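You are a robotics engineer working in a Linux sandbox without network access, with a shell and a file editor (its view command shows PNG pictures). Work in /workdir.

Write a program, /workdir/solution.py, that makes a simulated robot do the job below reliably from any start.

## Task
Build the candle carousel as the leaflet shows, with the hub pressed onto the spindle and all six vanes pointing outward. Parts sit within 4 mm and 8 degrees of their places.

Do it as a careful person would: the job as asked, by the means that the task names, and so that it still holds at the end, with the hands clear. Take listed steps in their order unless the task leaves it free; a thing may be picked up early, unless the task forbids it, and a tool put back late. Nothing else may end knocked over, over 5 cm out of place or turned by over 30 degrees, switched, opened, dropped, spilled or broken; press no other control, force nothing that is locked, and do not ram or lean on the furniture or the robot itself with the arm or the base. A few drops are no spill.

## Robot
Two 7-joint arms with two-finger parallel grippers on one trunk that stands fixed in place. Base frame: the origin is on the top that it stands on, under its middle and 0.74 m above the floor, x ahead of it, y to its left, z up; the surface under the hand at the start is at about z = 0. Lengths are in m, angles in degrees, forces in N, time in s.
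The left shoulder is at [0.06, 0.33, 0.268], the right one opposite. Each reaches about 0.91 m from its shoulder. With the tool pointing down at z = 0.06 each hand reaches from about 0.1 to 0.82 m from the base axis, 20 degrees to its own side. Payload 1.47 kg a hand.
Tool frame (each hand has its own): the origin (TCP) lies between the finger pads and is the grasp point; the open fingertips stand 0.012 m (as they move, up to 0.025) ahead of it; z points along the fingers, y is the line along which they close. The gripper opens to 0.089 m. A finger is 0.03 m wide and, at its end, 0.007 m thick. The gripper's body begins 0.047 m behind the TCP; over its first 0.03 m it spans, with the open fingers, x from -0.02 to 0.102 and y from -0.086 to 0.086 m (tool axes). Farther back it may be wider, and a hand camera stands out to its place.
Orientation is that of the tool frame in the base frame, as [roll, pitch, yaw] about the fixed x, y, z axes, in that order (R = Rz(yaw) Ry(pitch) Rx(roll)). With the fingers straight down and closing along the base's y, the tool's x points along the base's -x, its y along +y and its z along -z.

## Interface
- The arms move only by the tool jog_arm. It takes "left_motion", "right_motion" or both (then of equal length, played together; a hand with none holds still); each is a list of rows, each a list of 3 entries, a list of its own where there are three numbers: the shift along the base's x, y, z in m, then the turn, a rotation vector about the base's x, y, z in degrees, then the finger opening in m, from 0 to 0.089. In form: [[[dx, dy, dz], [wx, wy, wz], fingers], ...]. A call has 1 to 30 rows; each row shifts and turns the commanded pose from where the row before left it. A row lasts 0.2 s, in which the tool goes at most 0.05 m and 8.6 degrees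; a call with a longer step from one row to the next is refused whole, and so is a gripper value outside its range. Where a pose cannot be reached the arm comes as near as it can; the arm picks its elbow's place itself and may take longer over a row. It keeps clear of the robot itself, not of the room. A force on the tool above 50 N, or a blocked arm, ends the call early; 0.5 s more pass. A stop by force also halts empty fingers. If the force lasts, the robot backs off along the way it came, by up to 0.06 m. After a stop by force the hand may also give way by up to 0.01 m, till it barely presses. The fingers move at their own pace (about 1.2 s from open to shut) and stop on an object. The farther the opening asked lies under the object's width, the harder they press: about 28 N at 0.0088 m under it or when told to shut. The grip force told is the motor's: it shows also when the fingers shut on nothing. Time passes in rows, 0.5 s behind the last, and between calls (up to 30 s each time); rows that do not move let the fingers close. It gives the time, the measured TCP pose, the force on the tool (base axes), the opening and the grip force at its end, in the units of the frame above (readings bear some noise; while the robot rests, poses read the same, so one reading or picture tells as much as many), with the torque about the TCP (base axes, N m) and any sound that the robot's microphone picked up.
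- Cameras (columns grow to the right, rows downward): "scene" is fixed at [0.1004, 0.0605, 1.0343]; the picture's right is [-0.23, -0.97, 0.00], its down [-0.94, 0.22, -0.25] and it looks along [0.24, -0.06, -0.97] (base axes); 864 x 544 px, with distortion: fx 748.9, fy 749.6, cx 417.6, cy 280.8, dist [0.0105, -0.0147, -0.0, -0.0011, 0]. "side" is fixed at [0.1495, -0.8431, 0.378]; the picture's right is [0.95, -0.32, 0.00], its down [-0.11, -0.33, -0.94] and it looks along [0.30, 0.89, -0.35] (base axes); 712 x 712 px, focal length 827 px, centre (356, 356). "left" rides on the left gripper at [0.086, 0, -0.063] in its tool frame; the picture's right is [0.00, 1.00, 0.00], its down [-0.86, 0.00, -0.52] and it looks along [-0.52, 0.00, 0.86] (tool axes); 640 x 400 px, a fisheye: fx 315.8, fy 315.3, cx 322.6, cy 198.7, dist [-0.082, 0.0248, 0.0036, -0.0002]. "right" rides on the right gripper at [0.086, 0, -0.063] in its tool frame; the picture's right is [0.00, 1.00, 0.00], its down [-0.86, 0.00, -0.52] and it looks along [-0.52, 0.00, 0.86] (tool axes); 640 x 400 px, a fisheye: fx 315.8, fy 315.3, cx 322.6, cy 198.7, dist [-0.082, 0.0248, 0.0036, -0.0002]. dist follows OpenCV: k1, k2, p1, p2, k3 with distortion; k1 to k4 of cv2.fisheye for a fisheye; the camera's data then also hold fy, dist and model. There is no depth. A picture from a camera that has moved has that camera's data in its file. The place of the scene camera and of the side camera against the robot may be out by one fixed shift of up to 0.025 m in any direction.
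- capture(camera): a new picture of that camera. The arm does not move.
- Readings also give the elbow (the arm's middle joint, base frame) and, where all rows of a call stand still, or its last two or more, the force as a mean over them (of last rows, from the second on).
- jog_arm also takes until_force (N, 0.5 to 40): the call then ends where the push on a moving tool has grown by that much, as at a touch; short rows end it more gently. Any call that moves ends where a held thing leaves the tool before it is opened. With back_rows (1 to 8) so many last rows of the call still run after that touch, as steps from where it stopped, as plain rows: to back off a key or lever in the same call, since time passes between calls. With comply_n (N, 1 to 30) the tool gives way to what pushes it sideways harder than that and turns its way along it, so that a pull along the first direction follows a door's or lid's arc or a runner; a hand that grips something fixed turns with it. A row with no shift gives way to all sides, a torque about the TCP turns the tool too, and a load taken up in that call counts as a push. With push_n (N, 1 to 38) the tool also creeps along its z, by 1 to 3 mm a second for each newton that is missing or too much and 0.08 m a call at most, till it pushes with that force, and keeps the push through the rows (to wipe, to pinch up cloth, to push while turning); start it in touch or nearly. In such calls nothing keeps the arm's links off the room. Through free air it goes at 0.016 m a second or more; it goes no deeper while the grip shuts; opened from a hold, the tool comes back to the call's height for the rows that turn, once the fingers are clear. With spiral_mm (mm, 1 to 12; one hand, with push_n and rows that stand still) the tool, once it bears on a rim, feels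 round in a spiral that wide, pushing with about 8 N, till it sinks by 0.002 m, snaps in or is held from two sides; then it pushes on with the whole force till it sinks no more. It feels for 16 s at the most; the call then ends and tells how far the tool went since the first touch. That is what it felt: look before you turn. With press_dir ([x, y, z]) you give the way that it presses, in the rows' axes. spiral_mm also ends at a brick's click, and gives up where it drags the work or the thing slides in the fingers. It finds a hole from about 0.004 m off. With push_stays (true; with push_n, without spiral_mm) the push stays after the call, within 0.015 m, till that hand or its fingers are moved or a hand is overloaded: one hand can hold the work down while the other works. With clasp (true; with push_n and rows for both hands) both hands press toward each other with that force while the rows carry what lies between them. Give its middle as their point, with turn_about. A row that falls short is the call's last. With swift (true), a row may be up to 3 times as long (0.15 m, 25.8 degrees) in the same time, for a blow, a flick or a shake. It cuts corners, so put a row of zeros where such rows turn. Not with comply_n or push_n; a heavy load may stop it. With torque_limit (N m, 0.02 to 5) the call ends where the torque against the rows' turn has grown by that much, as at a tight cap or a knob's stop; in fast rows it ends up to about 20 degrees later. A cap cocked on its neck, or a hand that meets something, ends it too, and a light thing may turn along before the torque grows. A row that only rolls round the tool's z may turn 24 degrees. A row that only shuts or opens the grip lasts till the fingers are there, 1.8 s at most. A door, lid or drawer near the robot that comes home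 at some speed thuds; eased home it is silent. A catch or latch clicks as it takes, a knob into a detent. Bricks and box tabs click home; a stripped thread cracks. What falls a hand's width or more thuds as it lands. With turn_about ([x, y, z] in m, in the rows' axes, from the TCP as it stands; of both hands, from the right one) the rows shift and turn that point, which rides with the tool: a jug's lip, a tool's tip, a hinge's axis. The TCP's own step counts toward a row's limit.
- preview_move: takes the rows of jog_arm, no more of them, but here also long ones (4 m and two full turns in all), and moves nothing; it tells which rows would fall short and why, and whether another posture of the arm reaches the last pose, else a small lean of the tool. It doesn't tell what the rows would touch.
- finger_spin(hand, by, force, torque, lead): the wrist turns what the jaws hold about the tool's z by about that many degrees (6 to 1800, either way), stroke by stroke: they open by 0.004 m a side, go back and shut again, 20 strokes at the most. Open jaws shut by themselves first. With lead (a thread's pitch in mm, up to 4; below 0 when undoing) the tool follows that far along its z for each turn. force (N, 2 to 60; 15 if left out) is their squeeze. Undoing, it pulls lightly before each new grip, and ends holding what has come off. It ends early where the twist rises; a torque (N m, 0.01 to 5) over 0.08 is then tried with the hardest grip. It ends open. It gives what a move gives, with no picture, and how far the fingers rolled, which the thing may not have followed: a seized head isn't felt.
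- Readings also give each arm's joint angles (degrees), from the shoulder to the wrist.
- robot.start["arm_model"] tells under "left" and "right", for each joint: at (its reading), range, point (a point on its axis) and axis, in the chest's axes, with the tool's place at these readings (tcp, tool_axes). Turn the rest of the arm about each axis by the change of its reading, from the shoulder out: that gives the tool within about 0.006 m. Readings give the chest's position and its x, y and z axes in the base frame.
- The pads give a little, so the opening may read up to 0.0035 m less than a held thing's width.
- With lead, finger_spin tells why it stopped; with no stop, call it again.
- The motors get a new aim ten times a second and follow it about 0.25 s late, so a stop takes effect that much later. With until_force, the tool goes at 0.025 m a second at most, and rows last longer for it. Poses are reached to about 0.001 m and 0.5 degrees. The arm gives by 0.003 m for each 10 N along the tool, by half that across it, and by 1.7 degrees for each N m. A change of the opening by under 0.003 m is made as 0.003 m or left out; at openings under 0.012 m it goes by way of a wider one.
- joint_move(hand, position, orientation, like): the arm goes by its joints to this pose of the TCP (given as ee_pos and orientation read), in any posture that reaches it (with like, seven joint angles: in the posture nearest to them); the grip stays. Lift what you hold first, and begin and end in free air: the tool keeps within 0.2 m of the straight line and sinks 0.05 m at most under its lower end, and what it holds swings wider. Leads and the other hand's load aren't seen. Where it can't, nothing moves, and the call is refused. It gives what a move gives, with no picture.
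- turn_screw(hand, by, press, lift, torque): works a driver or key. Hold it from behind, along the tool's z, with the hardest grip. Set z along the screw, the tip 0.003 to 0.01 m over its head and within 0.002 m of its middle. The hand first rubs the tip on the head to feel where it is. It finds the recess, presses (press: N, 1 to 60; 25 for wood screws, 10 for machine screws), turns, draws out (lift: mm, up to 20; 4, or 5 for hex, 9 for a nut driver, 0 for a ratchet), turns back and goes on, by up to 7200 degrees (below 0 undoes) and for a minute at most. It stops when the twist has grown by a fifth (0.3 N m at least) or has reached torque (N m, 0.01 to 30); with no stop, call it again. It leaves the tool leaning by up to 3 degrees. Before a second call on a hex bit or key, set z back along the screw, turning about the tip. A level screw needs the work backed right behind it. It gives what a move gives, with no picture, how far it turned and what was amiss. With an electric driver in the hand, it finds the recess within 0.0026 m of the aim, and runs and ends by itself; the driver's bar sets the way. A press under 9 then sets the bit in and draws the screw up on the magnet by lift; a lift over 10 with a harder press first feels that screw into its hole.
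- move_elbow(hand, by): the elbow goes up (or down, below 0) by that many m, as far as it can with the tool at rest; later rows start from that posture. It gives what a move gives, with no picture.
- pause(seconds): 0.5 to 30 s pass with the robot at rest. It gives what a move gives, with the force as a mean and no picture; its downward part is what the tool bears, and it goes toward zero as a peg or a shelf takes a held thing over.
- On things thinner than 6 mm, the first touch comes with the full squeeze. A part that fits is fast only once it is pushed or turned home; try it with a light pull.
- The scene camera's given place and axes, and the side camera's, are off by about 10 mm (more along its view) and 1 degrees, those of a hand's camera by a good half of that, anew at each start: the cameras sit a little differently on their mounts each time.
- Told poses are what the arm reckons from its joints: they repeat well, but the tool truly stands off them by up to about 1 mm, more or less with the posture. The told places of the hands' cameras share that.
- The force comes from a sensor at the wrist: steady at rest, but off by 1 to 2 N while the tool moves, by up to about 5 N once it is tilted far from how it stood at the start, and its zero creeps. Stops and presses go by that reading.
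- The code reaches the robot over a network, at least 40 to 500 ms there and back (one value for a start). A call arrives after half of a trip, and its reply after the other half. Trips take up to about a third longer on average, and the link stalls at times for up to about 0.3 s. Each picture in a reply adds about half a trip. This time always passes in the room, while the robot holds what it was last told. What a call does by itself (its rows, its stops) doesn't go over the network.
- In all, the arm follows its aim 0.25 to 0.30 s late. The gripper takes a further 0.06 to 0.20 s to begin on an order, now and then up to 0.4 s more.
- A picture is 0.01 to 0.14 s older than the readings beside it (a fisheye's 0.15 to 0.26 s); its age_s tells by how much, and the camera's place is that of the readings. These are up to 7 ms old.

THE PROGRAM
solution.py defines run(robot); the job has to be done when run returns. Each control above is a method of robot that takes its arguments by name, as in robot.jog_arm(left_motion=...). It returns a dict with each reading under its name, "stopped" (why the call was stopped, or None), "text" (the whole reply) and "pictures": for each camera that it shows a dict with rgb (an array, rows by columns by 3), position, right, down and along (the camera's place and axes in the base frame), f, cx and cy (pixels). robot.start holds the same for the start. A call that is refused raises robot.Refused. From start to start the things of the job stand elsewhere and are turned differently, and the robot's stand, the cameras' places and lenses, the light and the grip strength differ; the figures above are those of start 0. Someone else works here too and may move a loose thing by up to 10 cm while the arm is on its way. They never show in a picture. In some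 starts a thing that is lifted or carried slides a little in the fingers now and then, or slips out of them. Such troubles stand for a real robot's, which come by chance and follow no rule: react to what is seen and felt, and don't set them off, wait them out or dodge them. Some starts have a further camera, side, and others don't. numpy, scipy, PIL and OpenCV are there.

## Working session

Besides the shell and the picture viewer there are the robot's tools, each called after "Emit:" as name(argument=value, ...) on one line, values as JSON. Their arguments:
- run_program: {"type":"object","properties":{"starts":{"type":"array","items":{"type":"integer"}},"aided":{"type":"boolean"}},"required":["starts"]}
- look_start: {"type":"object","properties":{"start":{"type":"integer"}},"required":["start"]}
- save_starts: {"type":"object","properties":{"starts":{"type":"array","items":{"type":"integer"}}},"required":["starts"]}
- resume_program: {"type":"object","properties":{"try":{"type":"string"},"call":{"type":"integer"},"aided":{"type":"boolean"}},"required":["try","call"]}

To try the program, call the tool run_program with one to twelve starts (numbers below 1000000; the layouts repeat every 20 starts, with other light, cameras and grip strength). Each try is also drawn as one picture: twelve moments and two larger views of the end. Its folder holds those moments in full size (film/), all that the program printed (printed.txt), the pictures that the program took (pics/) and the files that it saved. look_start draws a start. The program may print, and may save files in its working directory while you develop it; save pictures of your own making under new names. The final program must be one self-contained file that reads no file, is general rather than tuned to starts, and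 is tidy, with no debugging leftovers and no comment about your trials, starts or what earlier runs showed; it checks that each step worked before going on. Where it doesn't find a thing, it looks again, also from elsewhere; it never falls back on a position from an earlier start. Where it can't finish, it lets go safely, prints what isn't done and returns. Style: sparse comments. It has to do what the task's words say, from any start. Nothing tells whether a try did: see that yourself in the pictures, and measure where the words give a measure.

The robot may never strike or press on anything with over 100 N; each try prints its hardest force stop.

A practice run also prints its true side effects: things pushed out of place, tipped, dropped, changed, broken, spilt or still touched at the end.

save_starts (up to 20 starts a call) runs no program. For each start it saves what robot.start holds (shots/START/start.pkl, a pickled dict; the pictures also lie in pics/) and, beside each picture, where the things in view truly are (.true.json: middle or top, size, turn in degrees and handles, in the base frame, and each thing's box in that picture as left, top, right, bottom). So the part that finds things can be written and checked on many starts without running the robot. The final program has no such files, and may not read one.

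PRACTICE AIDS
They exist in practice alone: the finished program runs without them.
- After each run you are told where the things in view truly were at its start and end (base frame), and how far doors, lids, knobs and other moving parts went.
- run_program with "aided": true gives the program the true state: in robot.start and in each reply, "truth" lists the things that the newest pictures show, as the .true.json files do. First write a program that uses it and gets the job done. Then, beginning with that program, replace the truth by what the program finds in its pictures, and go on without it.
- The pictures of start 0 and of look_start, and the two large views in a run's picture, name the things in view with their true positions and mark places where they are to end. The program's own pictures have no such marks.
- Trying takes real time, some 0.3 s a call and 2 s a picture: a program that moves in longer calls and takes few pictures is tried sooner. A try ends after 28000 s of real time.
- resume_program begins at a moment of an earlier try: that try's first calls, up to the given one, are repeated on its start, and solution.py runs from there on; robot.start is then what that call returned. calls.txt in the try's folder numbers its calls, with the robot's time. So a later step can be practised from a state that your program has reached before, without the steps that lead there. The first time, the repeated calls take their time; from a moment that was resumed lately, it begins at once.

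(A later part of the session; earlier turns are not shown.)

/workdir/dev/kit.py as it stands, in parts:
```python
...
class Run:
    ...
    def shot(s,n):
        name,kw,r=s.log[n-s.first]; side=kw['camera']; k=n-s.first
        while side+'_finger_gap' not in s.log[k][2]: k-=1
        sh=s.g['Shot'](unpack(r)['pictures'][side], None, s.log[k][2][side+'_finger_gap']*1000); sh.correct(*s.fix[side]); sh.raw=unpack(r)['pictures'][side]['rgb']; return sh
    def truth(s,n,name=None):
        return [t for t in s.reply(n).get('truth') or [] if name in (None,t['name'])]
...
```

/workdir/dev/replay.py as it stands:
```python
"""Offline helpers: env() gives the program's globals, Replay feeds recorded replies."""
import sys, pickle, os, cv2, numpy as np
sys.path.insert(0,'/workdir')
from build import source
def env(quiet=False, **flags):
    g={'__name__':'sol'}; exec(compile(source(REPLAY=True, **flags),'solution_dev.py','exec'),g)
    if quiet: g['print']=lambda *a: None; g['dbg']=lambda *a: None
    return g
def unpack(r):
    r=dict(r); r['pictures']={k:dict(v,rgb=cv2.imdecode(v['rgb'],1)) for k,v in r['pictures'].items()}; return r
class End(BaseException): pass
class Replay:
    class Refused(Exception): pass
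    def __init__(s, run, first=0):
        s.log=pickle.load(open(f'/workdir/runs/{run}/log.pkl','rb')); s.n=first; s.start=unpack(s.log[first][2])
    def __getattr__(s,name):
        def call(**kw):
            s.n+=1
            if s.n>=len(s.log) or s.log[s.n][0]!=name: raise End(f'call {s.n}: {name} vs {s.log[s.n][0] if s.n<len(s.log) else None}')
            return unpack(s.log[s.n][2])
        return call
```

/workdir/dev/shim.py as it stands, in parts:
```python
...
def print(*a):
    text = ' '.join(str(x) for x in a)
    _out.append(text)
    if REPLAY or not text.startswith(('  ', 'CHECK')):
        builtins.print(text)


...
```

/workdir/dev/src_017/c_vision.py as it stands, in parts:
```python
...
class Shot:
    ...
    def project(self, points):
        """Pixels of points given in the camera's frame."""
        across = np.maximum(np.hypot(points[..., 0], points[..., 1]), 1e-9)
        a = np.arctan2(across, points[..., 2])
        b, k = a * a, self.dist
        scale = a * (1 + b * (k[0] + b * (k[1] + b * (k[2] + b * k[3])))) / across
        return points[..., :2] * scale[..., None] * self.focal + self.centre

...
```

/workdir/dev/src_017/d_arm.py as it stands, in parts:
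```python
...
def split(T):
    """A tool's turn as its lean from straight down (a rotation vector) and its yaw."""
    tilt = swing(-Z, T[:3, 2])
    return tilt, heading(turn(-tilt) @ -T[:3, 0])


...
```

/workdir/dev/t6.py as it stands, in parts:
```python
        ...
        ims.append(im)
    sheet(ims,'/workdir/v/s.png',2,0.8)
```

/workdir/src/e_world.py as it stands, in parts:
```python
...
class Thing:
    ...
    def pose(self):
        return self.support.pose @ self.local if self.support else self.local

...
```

Emit:
run_program(starts=[0,1,3,6,13,17,18,102,104,105], aided=true)

```text
start 0: the program ran to its end; ended at 445 s after 242 calls; force stops 0; side effects: none; picture: runs/018_start0/film.png
truly, at the start (base frame, m): carousel base middle [0.386, -0.025, 0.02], turned -96.0 degrees; pillar middle [0.44, 0.385, 0.094], turned -90.0 degrees; pillar middle [0.44, 0.335, 0.094], turned -90.0 degrees; beeswax taper middle [0.44, 0.28, 0.044], turned -90.0 degrees; beeswax taper middle [0.44, 0.238, 0.044], turned -90.0 degrees; beeswax taper middle [0.44, 0.196, 0.044], turned -90.0 degrees; beeswax taper middle [0.44, 0.154, 0.044], turned -90.0 degrees; tree spindle middle [0.295, 0.35, 0.114], turned -90.0 degrees; top bridge middle [0.236, 0.236, 0.006], turned -31.0 degrees; vane middle [0.273, -0.206, 0.026], turned -90.0 degrees; vane middle [0.335, -0.206, 0.026], turned -90.0 degrees; vane middle [0.397, -0.206, 0.026], turned -90.0 degrees; vane middle [0.273, -0.348, 0.026], turned -90.0 degrees; vane middle [0.335, -0.348, 0.026], turned -90.0 degrees; vane middle [0.397, -0.348, 0.026], turned -90.0 degrees; vane hub middle [0.177, 0.053, 0.021], turned -120.0 degrees
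truly, at the end (base frame, m): carousel base middle [0.386, -0.025, 0.02], turned -96.0 degrees; pillar middle [0.44, 0.385, 0.094], turned -90.0 degrees; pillar middle [0.344, 0.286, 0.016], turned -70.0 degrees; beeswax taper middle [0.376, 0.094, 0.022], turned -65.0 degrees; beeswax taper middle [0.44, 0.238, 0.044], turned -90.0 degrees; beeswax taper middle [0.44, 0.196, 0.044], turned -140.0 degrees; beeswax taper middle [0.44, 0.154, 0.044], turned -90.0 degrees; tree spindle middle [0.159, 0.393, 0.026], turned -108.0 degrees; top bridge middle [0.236, 0.236, 0.006], turned -31.0 degrees; vane middle [0.273, -0.206, 0.025], turned -90.0 degrees; vane middle [0.339, -0.205, 0.026], turned -84.0 degrees; vane middle [0.397, -0.206, 0.026], turned -90.0 degrees; vane middle [0.32, -0.214, 0.034], turned 42.0 degrees; vane middle [0.321, -0.289, 0.025], turned 142.0 degrees; vane middle [0.447, -0.419, 0.012], turned 114.0 degrees; vane hub middle [0.319, 0.093, 0.019], turned 127.0 degrees
Setback the left arm has no free way
calls 242 pics 53 wall 499 cpu 41

start 1: the program ran to its end; ended at 420 s after 247 calls; force stops 0; side effects: none; picture: runs/018_start1/film.png
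truly, at the start (base frame, m): carousel base middle [0.326, -0.022, 0.02], turned -88.0 degrees; pillar middle [0.44, 0.385, 0.094], turned -90.0 degrees; pillar middle [0.44, 0.335, 0.094], turned -90.0 degrees; beeswax taper middle [0.44, 0.28, 0.044], turned -90.0 degrees; beeswax taper middle [0.44, 0.238, 0.044], turned -90.0 degrees; beeswax taper middle [0.44, 0.196, 0.044], turned -90.0 degrees; beeswax taper middle [0.44, 0.154, 0.044], turned -90.0 degrees; tree spindle middle [0.295, 0.35, 0.114], turned -90.0 degrees; top bridge middle [0.282, 0.244, 0.006], turned -13.0 degrees; vane middle [0.273, -0.206, 0.026], turned -90.0 degrees; vane middle [0.335, -0.206, 0.026], turned -90.0 degrees; vane middle [0.397, -0.206, 0.026], turned -90.0 degrees; vane middle [0.273, -0.348, 0.026], turned -90.0 degrees; vane middle [0.335, -0.348, 0.026], turned -90.0 degrees; vane middle [0.397, -0.348, 0.026], turned -90.0 degrees; vane hub middle [0.249, 0.136, 0.021], turned -106.0 degrees
truly, at the end (base frame, m): carousel base middle [0.326, -0.022, 0.02], turned -88.0 degrees; pillar middle [0.44, 0.386, 0.094], turned -88.0 degrees; pillar middle [0.44, 0.335, 0.094], turned -90.0 degrees; beeswax taper middle [0.44, 0.28, 0.044], turned -90.0 degrees; beeswax taper middle [0.386, 0.105, 0.007], turned 175.0 degrees; beeswax taper middle [0.426, 0.073, 0.007], turned -175.0 degrees; beeswax taper middle [0.44, 0.154, 0.044], turned -90.0 degrees; tree spindle middle [0.427, 0.223, 0.031], turned -164.0 degrees; top bridge middle [0.352, 0.004, 0.028], turned -26.0 degrees; vane middle [0.338, -0.243, 0.012], turned -15.0 degrees; vane middle [0.132, 0.041, 0.012], turned 90.0 degrees; vane middle [0.417, -0.263, 0.012], turned -65.0 degrees; vane middle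 [0.273, -0.348, 0.026], turned -90.0 degrees; vane middle [0.335, -0.348, 0.026], turned -90.0 degrees; vane middle [0.397, -0.348, 0.026], turned -90.0 degrees; vane hub middle [0.249, 0.136, 0.021], turned -106.0 degrees
Setback stopped in row 4 (left hand): the held thing left the tool; the commanded pose is now the measured one
Setback the left arm has no free way
calls 247 pics 53 wall 473 cpu 37

start 3: the program ran to its end; ended at 373 s after 236 calls; force stops 0; side effects: none; picture: runs/018_start3/film.png
truly, at the start (base frame, m): carousel base middle [0.319, -0.007, 0.02], turned -87.0 degrees; pillar middle [0.44, 0.385, 0.094], turned -90.0 degrees; pillar middle [0.44, 0.335, 0.094], turned -90.0 degrees; beeswax taper middle [0.44, 0.28, 0.044], turned -90.0 degrees; beeswax taper middle [0.44, 0.238, 0.044], turned -90.0 degrees; beeswax taper middle [0.44, 0.196, 0.044], turned -90.0 degrees; beeswax taper middle [0.44, 0.154, 0.044], turned -90.0 degrees; tree spindle middle [0.295, 0.35, 0.114], turned -90.0 degrees; top bridge middle [0.189, 0.216, 0.006], turned 26.0 degrees; vane middle [0.273, -0.206, 0.026], turned -90.0 degrees; vane middle [0.335, -0.206, 0.026], turned -90.0 degrees; vane middle [0.397, -0.206, 0.026], turned -90.0 degrees; vane middle [0.273, -0.348, 0.026], turned -90.0 degrees; vane middle [0.335, -0.348, 0.026], turned -90.0 degrees; vane middle [0.397, -0.348, 0.026], turned -90.0 degrees; vane hub middle [0.156, 0.032, 0.021], turned -74.0 degrees
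truly, at the end (base frame, m): carousel base middle [0.319, -0.007, 0.02], turned -87.0 degrees; pillar middle [0.282, 0.155, 0.009], turned 135.0 degrees; pillar middle [0.44, 0.335, 0.094], turned -90.0 degrees; beeswax taper middle [0.364, 0.132, 0.04], turned -102.0 degrees; beeswax taper middle [0.44, 0.238, 0.044], turned -83.0 degrees; beeswax taper middle [0.439, 0.195, 0.044], turned -90.0 degrees; beeswax taper middle [0.394, -0.013, 0.062], turned -87.0 degrees; tree spindle middle [0.424, 0.223, 0.031], turned -142.0 degrees; top bridge middle [0.189, 0.216, 0.006], turned 26.0 degrees; vane middle [0.211, -0.047, 0.012], turned 109.0 degrees; vane middle [0.334, -0.206, 0.026], turned -91.0 degrees; vane middle [0.455, -0.088, 0.011], turned 19.0 degrees; vane middle [0.273, -0.348, 0.026], turned -90.0 degrees; vane middle [0.315, -0.216, 0.026], turned 57.0 degrees; vane middle [0.397, -0.348, 0.026], turned -90.0 degrees; vane hub middle [0.332, -0.018, 0.05], turned -39.0 degrees
calls 236 pics 53 wall 469 cpu 41

start 6: the program ran to its end; ended at 364 s after 236 calls; force stops 0; side effects: none; picture: runs/018_start6/film.png
truly, at the start (base frame, m): carousel base middle [0.317, -0.017, 0.02], turned -99.0 degrees; pillar middle [0.44, 0.385, 0.094], turned -90.0 degrees; pillar middle [0.44, 0.335, 0.094], turned -90.0 degrees; beeswax taper middle [0.44, 0.28, 0.044], turned -90.0 degrees; beeswax taper middle [0.44, 0.238, 0.044], turned -90.0 degrees; beeswax taper middle [0.44, 0.196, 0.044], turned -90.0 degrees; beeswax taper middle [0.44, 0.154, 0.044], turned -90.0 degrees; tree spindle middle [0.295, 0.35, 0.114], turned -90.0 degrees; top bridge middle [0.235, 0.201, 0.006], turned -31.0 degrees; vane middle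 [0.273, -0.206, 0.026], turned -90.0 degrees; vane middle [0.335, -0.206, 0.026], turned -90.0 degrees; vane middle [0.397, -0.206, 0.026], turned -90.0 degrees; vane middle [0.273, -0.348, 0.026], turned -90.0 degrees; vane middle [0.335, -0.348, 0.026], turned -90.0 degrees; vane middle [0.397, -0.348, 0.026], turned -90.0 degrees; vane hub middle [0.131, 0.059, 0.021], turned -91.0 degrees
truly, at the end (base frame, m): carousel base middle [0.317, -0.017, 0.02], turned -99.0 degrees; pillar middle [0.44, 0.385, 0.094], turned -90.0 degrees; pillar middle [0.371, 0.07, 0.03], turned -43.0 degrees; beeswax taper middle [0.312, 0.231, 0.007], turned -145.0 degrees; beeswax taper middle [0.44, 0.238, 0.044], turned -90.0 degrees; beeswax taper middle [0.383, 0.031, 0.062], turned -11.0 degrees; beeswax taper middle [0.44, 0.154, 0.044], turned -90.0 degrees; tree spindle middle [0.296, 0.352, 0.114], turned 10.0 degrees; top bridge middle [0.235, 0.201, 0.006], turned -31.0 degrees; vane middle [0.27, -0.206, 0.026], turned -94.0 degrees; vane middle [0.335, -0.206, 0.025], turned -90.0 degrees; vane middle [0.469, -0.215, 0.012], turned -162.0 degrees; vane middle [0.28, -0.237, 0.023], turned -101.0 degrees; vane middle [0.335, -0.348, 0.026], turned -90.0 degrees; vane middle [0.309, -0.221, 0.02], turned -160.0 degrees; vane hub middle [0.235, 0.034, 0.043], turned -97.0 degrees
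calls 236 pics 53 wall 425 cpu 38

start 13: the program ran to its end; ended at 414 s after 256 calls; force stops 0; side effects: none; picture: runs/018_start13/film.png
truly, at the start (base frame, m): carousel base middle [0.347, -0.023, 0.02], turned -88.0 degrees; pillar middle [0.44, 0.385, 0.094], turned -90.0 degrees; pillar middle [0.44, 0.335, 0.094], turned -90.0 degrees; beeswax taper middle [0.44, 0.28, 0.044], turned -90.0 degrees; beeswax taper middle [0.44, 0.238, 0.044], turned -90.0 degrees; beeswax taper middle [0.44, 0.196, 0.044], turned -90.0 degrees; beeswax taper middle [0.44, 0.154, 0.044], turned -90.0 degrees; tree spindle middle [0.295, 0.35, 0.114], turned -90.0 degrees; top bridge middle [0.309, 0.16, 0.006], turned 2.0 degrees; vane middle [0.273, -0.206, 0.026], turned -90.0 degrees; vane middle [0.335, -0.206, 0.026], turned -90.0 degrees; vane middle [0.397, -0.206, 0.026], turned -90.0 degrees; vane middle [0.273, -0.348, 0.026], turned -90.0 degrees; vane middle [0.335, -0.348, 0.026], turned -90.0 degrees; vane middle [0.397, -0.348, 0.026], turned -90.0 degrees; vane hub middle [0.178, 0.074, 0.021], turned -65.0 degrees
truly, at the end (base frame, m): carousel base middle [0.347, -0.023, 0.02], turned -88.0 degrees; pillar middle [0.44, 0.385, 0.094], turned -90.0 degrees; pillar middle [0.273, 0.219, 0.009], turned 103.0 degrees; beeswax taper middle [0.486, 0.269, 0.017], turned -86.0 degrees; beeswax taper middle [0.223, 0.078, 0.007], turned 157.0 degrees; beeswax taper middle [0.44, 0.196, 0.044], turned -90.0 degrees; beeswax taper middle [0.44, 0.154, 0.044], turned -90.0 degrees; tree spindle middle [0.231, 0.515, 0.026], turned 168.0 degrees; top bridge middle [0.309, 0.16, 0.006], turned 2.0 degrees; vane middle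 [0.273, -0.206, 0.026], turned -90.0 degrees; vane middle [0.316, -0.198, 0.034], turned -68.0 degrees; vane middle [0.398, -0.206, 0.026], turned -90.0 degrees; vane middle [0.273, -0.348, 0.026], turned -90.0 degrees; vane middle [0.356, -0.131, 0.034], turned -115.0 degrees; vane middle [0.423, -0.472, 0.012], turned 109.0 degrees; vane hub middle [0.178, 0.074, 0.021], turned -65.0 degrees
Setback the fingers met something on their way to the bridge
calls 256 pics 56 wall 489 cpu 44

start 17: the program ran to its end; ended at 384 s after 235 calls; force stops 0; side effects: none; picture: runs/018_start17/film.png
truly, at the start (base frame, m): carousel base middle [0.345, -0.003, 0.02], turned -91.0 degrees; pillar middle [0.44, 0.385, 0.094], turned -90.0 degrees; pillar middle [0.44, 0.335, 0.094], turned -90.0 degrees; beeswax taper middle [0.44, 0.28, 0.044], turned -90.0 degrees; beeswax taper middle [0.44, 0.238, 0.044], turned -90.0 degrees; beeswax taper middle [0.44, 0.196, 0.044], turned -90.0 degrees; beeswax taper middle [0.44, 0.154, 0.044], turned -90.0 degrees; tree spindle middle [0.295, 0.35, 0.114], turned -90.0 degrees; top bridge middle [0.211, 0.233, 0.006], turned 4.0 degrees; vane middle [0.273, -0.206, 0.026], turned -90.0 degrees; vane middle [0.335, -0.206, 0.026], turned -90.0 degrees; vane middle [0.397, -0.206, 0.026], turned -90.0 degrees; vane middle [0.273, -0.348, 0.026], turned -90.0 degrees; vane middle [0.335, -0.348, 0.026], turned -90.0 degrees; vane middle [0.397, -0.348, 0.026], turned -90.0 degrees; vane hub middle [0.334, 0.152, 0.021], turned -79.0 degrees
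truly, at the end (base frame, m): carousel base middle [0.345, -0.003, 0.02], turned -91.0 degrees; pillar middle [0.11, 0.159, 0.009], turned -44.0 degrees; pillar middle [0.448, 0.33, 0.094], turned -107.0 degrees; beeswax taper middle [0.405, 0.205, 0.04], turned -88.0 degrees; beeswax taper middle [0.44, 0.238, 0.044], turned -90.0 degrees; beeswax taper middle [0.44, 0.196, 0.044], turned -90.0 degrees; beeswax taper middle [0.424, 0.106, 0.04], turned -51.0 degrees; tree spindle middle [0.458, 0.387, 0.032], turned -85.0 degrees; top bridge middle [0.21, 0.237, 0.006], turned 1.0 degrees; vane middle [0.369, -0.067, 0.027], turned -121.0 degrees; vane middle [0.33, -0.205, 0.026], turned -96.0 degrees; vane middle [0.489, -0.131, 0.012], turned 5.0 degrees; vane middle [0.273, -0.348, 0.026], turned -90.0 degrees; vane middle [0.432, -0.329, 0.022], turned 27.0 degrees; vane middle [0.397, -0.348, 0.025], turned -90.0 degrees; vane hub middle [0.334, 0.152, 0.021], turned -79.0 degrees
Setback the bridge is not where it was
calls 235 pics 52 wall 458 cpu 41

start 18: the program ran to its end; ended at 470 s after 252 calls; force stops 0; side effects: none; picture: runs/018_start18/film.png
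truly, at the start (base frame, m): carousel base middle [0.314, -0.018, 0.02], turned -78.0 degrees; pillar middle [0.44, 0.385, 0.094], turned -90.0 degrees; pillar middle [0.44, 0.335, 0.094], turned -90.0 degrees; beeswax taper middle [0.44, 0.28, 0.044], turned -90.0 degrees; beeswax taper middle [0.44, 0.238, 0.044], turned -90.0 degrees; beeswax taper middle [0.44, 0.196, 0.044], turned -90.0 degrees; beeswax taper middle [0.44, 0.154, 0.044], turned -90.0 degrees; tree spindle middle [0.295, 0.35, 0.114], turned -90.0 degrees; top bridge middle [0.247, 0.245, 0.006], turned 6.0 degrees; vane middle [0.273, -0.206, 0.026], turned -90.0 degrees; vane middle [0.335, -0.206, 0.026], turned -90.0 degrees; vane middle [0.397, -0.206, 0.026], turned -90.0 degrees; vane middle [0.273, -0.348, 0.026], turned -90.0 degrees; vane middle [0.335, -0.348, 0.026], turned -90.0 degrees; vane middle [0.397, -0.348, 0.026], turned -90.0 degrees; vane hub middle [0.252, 0.154, 0.021], turned -91.0 degrees
truly, at the end (base frame, m): carousel base middle [0.314, -0.018, 0.02], turned -78.0 degrees; pillar middle [0.44, 0.385, 0.094], turned -90.0 degrees; pillar middle [0.365, 0.164, 0.009], turned 153.0 degrees; beeswax taper middle [0.354, 0.203, 0.007], turned -38.0 degrees; beeswax taper middle [0.444, 0.237, 0.044], turned -88.0 degrees; beeswax taper middle [0.409, 0.107, 0.007], turned -108.0 degrees; beeswax taper middle [0.44, 0.154, 0.044], turned -90.0 degrees; tree spindle middle [0.411, 0.245, 0.031], turned -141.0 degrees; top bridge middle [0.247, 0.245, 0.006], turned 6.0 degrees; vane middle [0.272, -0.206, 0.026], turned -91.0 degrees; vane middle [0.337, -0.206, 0.026], turned -88.0 degrees; vane middle [0.402, -0.205, 0.026], turned -84.0 degrees; vane middle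 [0.363, -0.129, 0.012], turned 10.0 degrees; vane middle [0.344, -0.419, 0.012], turned -103.0 degrees; vane middle [0.367, -0.224, 0.026], turned -100.0 degrees; vane hub middle [0.2, 0.1, 0.028], turned -71.0 degrees
calls 252 pics 57 wall 499 cpu 41

start 102: the program ran to its end; ended at 490 s after 244 calls; force stops 0; side effects: none; picture: runs/018_start102/film.png
truly, at the start (base frame, m): carousel base middle [0.377, -0.01, 0.02], turned -96.0 degrees; pillar middle [0.44, 0.385, 0.094], turned -90.0 degrees; pillar middle [0.44, 0.335, 0.094], turned -90.0 degrees; beeswax taper middle [0.44, 0.28, 0.044], turned -90.0 degrees; beeswax taper middle [0.44, 0.238, 0.044], turned -90.0 degrees; beeswax taper middle [0.44, 0.196, 0.044], turned -90.0 degrees; beeswax taper middle [0.44, 0.154, 0.044], turned -90.0 degrees; tree spindle middle [0.295, 0.35, 0.114], turned -90.0 degrees; top bridge middle [0.273, 0.232, 0.006], turned 9.0 degrees; vane middle [0.273, -0.206, 0.026], turned -90.0 degrees; vane middle [0.335, -0.206, 0.026], turned -90.0 degrees; vane middle [0.397, -0.206, 0.026], turned -90.0 degrees; vane middle [0.273, -0.348, 0.026], turned -90.0 degrees; vane middle [0.335, -0.348, 0.026], turned -90.0 degrees; vane middle [0.397, -0.348, 0.026], turned -90.0 degrees; vane hub middle [0.204, 0.145, 0.021], turned -101.0 degrees
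truly, at the end (base frame, m): carousel base middle [0.377, -0.01, 0.02], turned -96.0 degrees; pillar middle [0.44, 0.385, 0.094], turned -90.0 degrees; pillar middle [0.333, 0.317, 0.009], turned 90.0 degrees; beeswax taper middle [0.44, 0.28, 0.044], turned -90.0 degrees; beeswax taper middle [0.454, 0.075, 0.007], turned 30.0 degrees; beeswax taper middle [0.383, 0.108, 0.04], turned -110.0 degrees; beeswax taper middle [0.44, 0.154, 0.044], turned -90.0 degrees; tree spindle middle [0.261, 0.309, 0.026], turned -157.0 degrees; top bridge middle [0.272, 0.244, 0.006], turned 18.0 degrees; vane middle [0.225, -0.258, 0.006], turned 60.0 degrees; vane middle [0.335, -0.206, 0.026], turned -90.0 degrees; vane middle [0.476, -0.24, 0.012], turned -39.0 degrees; vane middle [0.273, -0.348, 0.025], turned -90.0 degrees; vane middle [0.335, -0.348, 0.026], turned -90.0 degrees; vane middle [0.373, -0.2, 0.024], turned 116.0 degrees; vane hub middle [0.204, 0.145, 0.021], turned -101.0 degrees
Setback the bridge is not where it was
calls 244 pics 54 wall 520 cpu 40

start 104: the program ran to its end; ended at 437 s after 227 calls; force stops 0; side effects: none; picture: runs/018_start104/film.png
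truly, at the start (base frame, m): carousel base middle [0.38, -0.021, 0.02], turned -99.0 degrees; pillar middle [0.44, 0.385, 0.094], turned -90.0 degrees; pillar middle [0.44, 0.335, 0.094], turned -90.0 degrees; beeswax taper middle [0.44, 0.28, 0.044], turned -90.0 degrees; beeswax taper middle [0.44, 0.238, 0.044], turned -90.0 degrees; beeswax taper middle [0.44, 0.196, 0.044], turned -90.0 degrees; beeswax taper middle [0.44, 0.154, 0.044], turned -90.0 degrees; tree spindle middle [0.295, 0.35, 0.114], turned -90.0 degrees; top bridge middle [0.296, 0.223, 0.006], turned -2.0 degrees; vane middle [0.273, -0.206, 0.026], turned -90.0 degrees; vane middle [0.335, -0.206, 0.026], turned -90.0 degrees; vane middle [0.397, -0.206, 0.026], turned -90.0 degrees; vane middle [0.273, -0.348, 0.026], turned -90.0 degrees; vane middle [0.335, -0.348, 0.026], turned -90.0 degrees; vane middle [0.397, -0.348, 0.026], turned -90.0 degrees; vane hub middle [0.17, 0.127, 0.021], turned -59.0 degrees
truly, at the end (base frame, m): carousel base middle [0.38, -0.021, 0.02], turned -99.0 degrees; pillar middle [0.368, 0.321, 0.009], turned 172.0 degrees; pillar middle [0.44, 0.335, 0.094], turned -90.0 degrees; beeswax taper middle [0.356, 0.163, 0.04], turned -118.0 degrees; beeswax taper middle [0.44, 0.238, 0.044], turned -90.0 degrees; beeswax taper middle [0.378, 0.095, 0.04], turned -107.0 degrees; beeswax taper middle [0.44, 0.154, 0.044], turned -90.0 degrees; tree spindle middle [0.292, 0.35, 0.114], turned -84.0 degrees; top bridge middle [0.421, 0.006, 0.028], turned 1.0 degrees; vane middle [0.273, -0.206, 0.026], turned -90.0 degrees; vane middle [0.334, -0.206, 0.025], turned -91.0 degrees; vane middle [0.368, -0.157, 0.029], turned -84.0 degrees; vane middle [0.451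, -0.212, 0.012], turned -85.0 degrees; vane middle [0.335, -0.348, 0.026], turned -90.0 degrees; vane middle [0.397, -0.348, 0.026], turned -90.0 degrees; vane hub middle [0.17, 0.127, 0.021], turned -59.0 degrees
Setback the fingers met something on their way to the vane
calls 227 pics 48 wall 490 cpu 38

start 105: the program ran to its end; ended at 376 s after 241 calls; force stops 0; side effects: none; picture: runs/018_start105/film.png
truly, at the start (base frame, m): carousel base middle [0.334, 0.005, 0.02], turned -90.0 degrees; pillar middle [0.44, 0.385, 0.094], turned -90.0 degrees; pillar middle [0.44, 0.335, 0.094], turned -90.0 degrees; beeswax taper middle [0.44, 0.28, 0.044], turned -90.0 degrees; beeswax taper middle [0.44, 0.238, 0.044], turned -90.0 degrees; beeswax taper middle [0.44, 0.196, 0.044], turned -90.0 degrees; beeswax taper middle [0.44, 0.154, 0.044], turned -90.0 degrees; tree spindle middle [0.295, 0.35, 0.114], turned -90.0 degrees; top bridge middle [0.318, 0.227, 0.006], turned -9.0 degrees; vane middle [0.273, -0.206, 0.026], turned -90.0 degrees; vane middle [0.335, -0.206, 0.026], turned -90.0 degrees; vane middle [0.397, -0.206, 0.026], turned -90.0 degrees; vane middle [0.273, -0.348, 0.026], turned -90.0 degrees; vane middle [0.335, -0.348, 0.026], turned -90.0 degrees; vane middle [0.397, -0.348, 0.026], turned -90.0 degrees; vane hub middle [0.274, 0.161, 0.021], turned -90.0 degrees
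truly, at the end (base frame, m): carousel base middle [0.334, 0.005, 0.02], turned -90.0 degrees; pillar middle [0.44, 0.385, 0.094], turned -90.0 degrees; pillar middle [0.446, 0.209, 0.028], turned -139.0 degrees; beeswax taper middle [0.441, 0.28, 0.044], turned -63.0 degrees; beeswax taper middle [0.44, 0.238, 0.044], turned -128.0 degrees; beeswax taper middle [0.438, 0.194, 0.044], turned -90.0 degrees; beeswax taper middle [0.444, 0.152, 0.044], turned -90.0 degrees; tree spindle middle [0.336, 0.101, 0.089], turned -123.0 degrees; top bridge middle [0.341, 0.254, 0.006], turned -38.0 degrees; vane middle [0.294, -0.211, 0.02], turned -89.0 degrees; vane middle [0.368, -0.266, 0.011], turned 3.0 degrees; vane middle [0.437, -0.221, 0.012], turned -136.0 degrees; vane middle [0.273, -0.348, 0.026], turned -90.0 degrees; vane middle [0.335, -0.348, 0.026], turned -90.0 degrees; vane middle [0.397, -0.348, 0.026], turned -90.0 degrees; vane hub middle [0.249, 0.167, 0.021], turned -129.0 degrees
calls 241 pics 53 wall 444 cpu 42
```

```bash
cd /workdir/dev; python3 - <<'E'
from kit import *
g=env(True)
runs=sorted(glob.glob('/workdir/runs/018_start*/'))
ims=[]; 
for run in runs:
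    run=run.split('/')[-2]; R=Run(g,run)
    n=[n for n,(name,kw,r) in enumerate(R.log) if name=='capture' and kw['camera']=='scene'][-1]
    im=unpack(R.log[n][2])['pictures']['scene']['rgb']; 
    print(run[4:], im.shape, ' '.join(f"{t['name'].split()[-1][:3]}:{t['tilt']}/{t['centre'][2]*1000:.0f}" for t in R.truth(n) if t['name'] in g['NAMES'].values() and t['tilt']>6))
    ims.append(im)
# vane close views
tiles=[]
for run in runs:
    run=run.split('/')[-2]; R=Run(g,run)
    n0=[n for n,(name,kw,r) in enumerate(R.log) if name=='capture' and kw['camera']=='scene'][-1]
    shots=[R.shot(n) for n,(name,kw,r) in enumerate(R.log) if name=='capture' and n>n0]
    for t in R.truth(n0,'vane'):
        if t['tilt']>12:
            c=np.array(t['centre']); sh=min(shots,key=lambda s: np.linalg.norm(s.project(g['apply'](s.view,c))-s.centre)+np.linalg.norm(s.pose[:3,3]-c)*300)
            u,v=sh.project(g['apply'](sh.view,c)); im=cv2.getRectSubPix(sh.raw,(210,210),(float(u),float(v))).copy()
            cv2.putText(im,f"{run[9:]} t{t['tilt']} z{c[2]*1000:.0f}",(2,14),0,0.5,(255,255,255),1); tiles.append(im)
while len(tiles)%7: tiles.append(tiles[0]*0)
cv2.imwrite('/workdir/v/s.png',np.vstack([np.hstack(tiles[i:i+7]) for i in range(0,len(tiles),7)])[...,::-1])
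E
```

```text
start0 (544, 864, 3) pil:96/16 tap:66/22 spi:103/26 van:145/34 van:22/25 van:83/12 hub:146/19
start1 (544, 864, 3) tap:90/7 tap:90/7 spi:100/31 van:169/12 van:169/12 van:83/12
start102 (544, 864, 3) pil:90/9 tap:90/7 spi:103/26 van:27/6 van:169/12 van:18/24
start104 (544, 864, 3) pil:90/9 van:26/29 van:169/12
start105 (544, 864, 3) pil:92/28 tap:8/44 spi:36/89 van:36/20 van:138/11 van:169/12
start13 (544, 864, 3) pil:90/9 tap:110/17 tap:90/7 spi:103/26 van:154/34 van:160/34 van:169/12
start17 (544, 864, 3) pil:90/9 spi:99/32 van:36/27 van:169/12 van:38/22
start18 (544, 864, 3) pil:90/9 tap:90/7 tap:7/44 tap:90/7 spi:99/31 van:169/12 van:169/12 van:90/26 hub:90/28
start3 (544, 864, 3) pil:90/9 spi:100/31 van:83/12 van:138/11 van:55/26 hub:18/50
start6 (544, 864, 3) pil:73/30 tap:90/7 van:169/12 van:149/23 van:37/20
```

View /workdir/v/s.png

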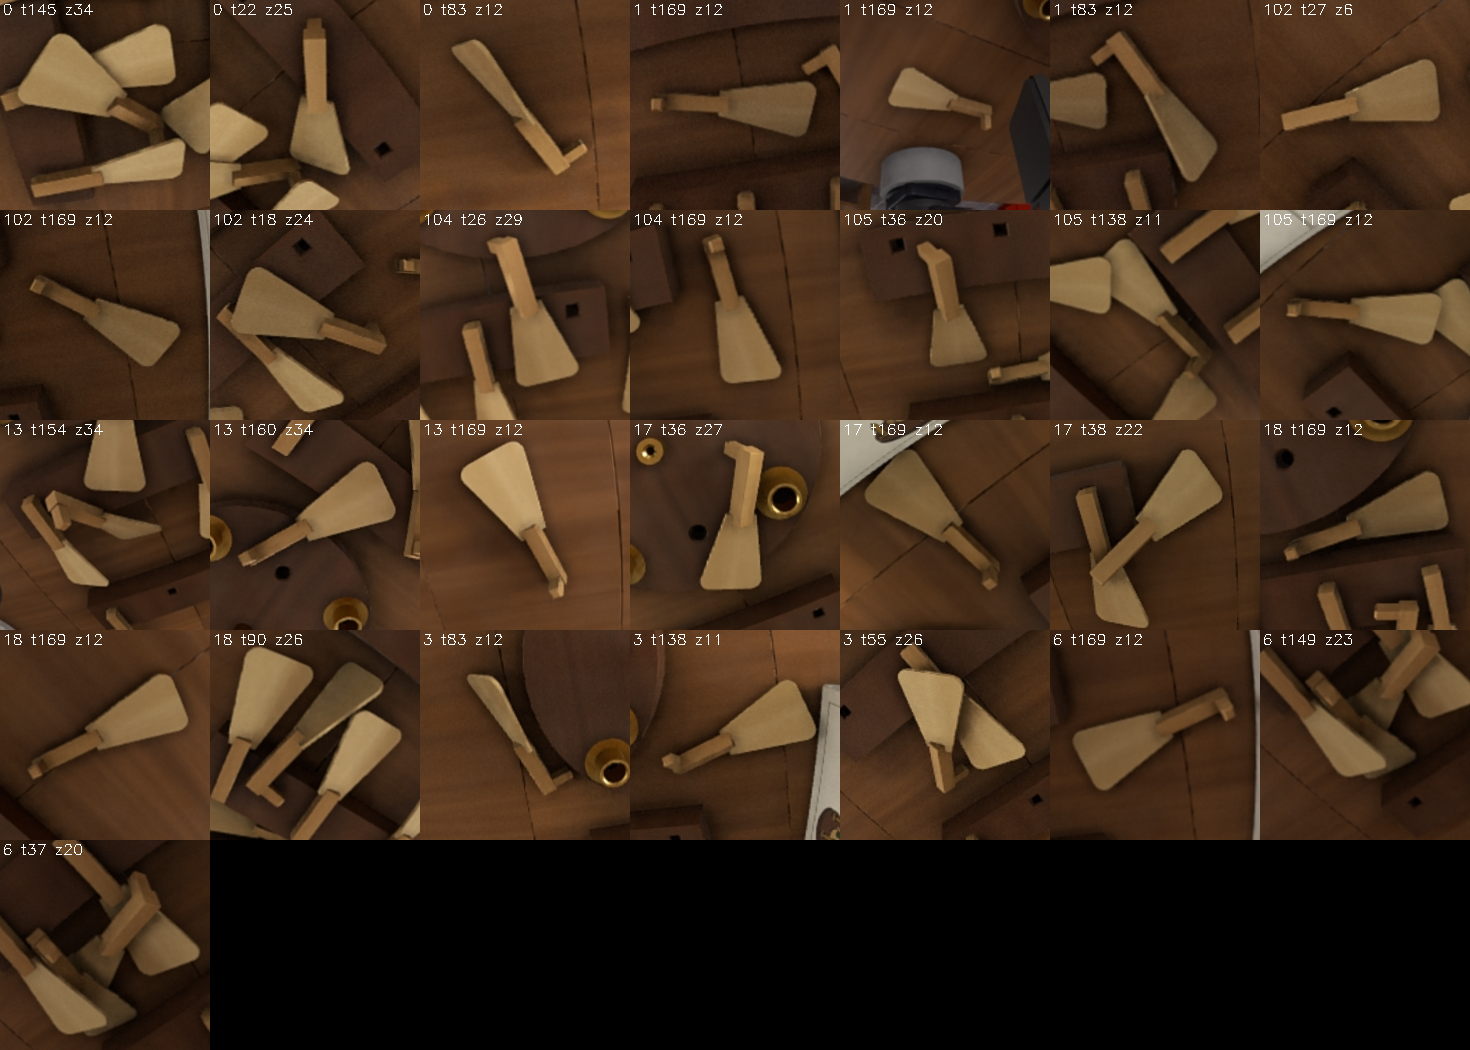

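```bash
cd /workdir/dev; python3 - <<'E'
from kit import *
g=env(True)
runs=[r.split('/')[-2] for r in sorted(glob.glob('/workdir/runs/018_start*/'))]
tiles={}
for run in runs:
    R=Run(g,run)
    n0=[n for n,(name,kw,r) in enumerate(R.log) if name=='capture' and kw['camera']=='scene'][-1]
    shots=[R.shot(n) for n,(name,kw,r) in enumerate(R.log) if name=='capture' and n>n0]
    for t in R.truth(n0):
        if t['tilt']>12 and t['name'] in ('tree spindle','pillar','vane hub','beeswax taper'):
            c=np.array(t['centre']); sh=min(shots,key=lambda s: np.linalg.norm(s.project(g['apply'](s.view,c))-s.centre)+np.linalg.norm(s.pose[:3,3]-c)*300)
            w=360 if t['name'] in ('tree spindle','pillar') else 180
            u,v=sh.project(g['apply'](sh.view,c)); im=cv2.resize(cv2.getRectSubPix(sh.raw,(w,w),(float(u),float(v))),(250,250),interpolation=cv2.INTER_AREA).copy()
            cv2.putText(im,f"{run[9:]} t{t['tilt']} z{c[2]*1000:.0f}",(2,14),0,0.5,(255,255,255),1); tiles.setdefault(t['name'],[]).append(im)
T=tiles['tree spindle'][:6]+tiles['pillar'][:6]+tiles['vane hub'][:3]+tiles['beeswax taper'][:3]
cv2.imwrite('/workdir/v/s.png',np.vstack([np.hstack(T[i:i+6]) for i in range(0,len(T),6)])[...,::-1])
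E
cd ..; grep -h "seated vane" runs/017_start13[24678]/trace.txt | tail -60 | sed -E 's/.*score ([0-9.]+).*\] \[([^]]*)\] TRUE.*/\1 \2/' | awk '{printf "%s/%s ", $1, $4}'
```

```text
0.89/1.72 0.86/1.8 0.77/0.58 0.88/1.47 0.82/0.96 0.93/1.3 0.64/-0.94 0.70/-1.11 0.72/-1.12 0.68/0.17 0.62/-0.25 0.69/-1.29 0.86/-0.96 0.88/2.39 0.72/1.12 0.81/0.94 0.83/0.35 0.96/1.45 0.82/0.18 0.84/0.23 0.78/0.4 0.76/0.26 0.73/0.02 0.69/0.38 0.88/0.85 0.87/1.14 0.74/0.99 0.90/1.77 0.88/1.51 0.90/1.24 0.81/-0.73 0.75/-0.56 0.72/-0.97 0.74/-0.27 0.84/-0.42 0.75/0. 0.91/1.19 0.86/0.61 0.96/1.54 0.94/2.27 0.92/0.51 0.99/1.58 0.83/-0.66 0.88/-0.66 0.89/-0.57 0.87/-0.3 0.88/-0.52 0.81/-0.45 0.79/0.55 0.94/1.56 0.74/0.34 0.95/0.93 0.88/1.19 0.89/1.59 0.82/-0.33 0.86/-0.77 0.87/-0.59 0.81/-0.21 0.87/-0.5 0.77/-0.62 
```

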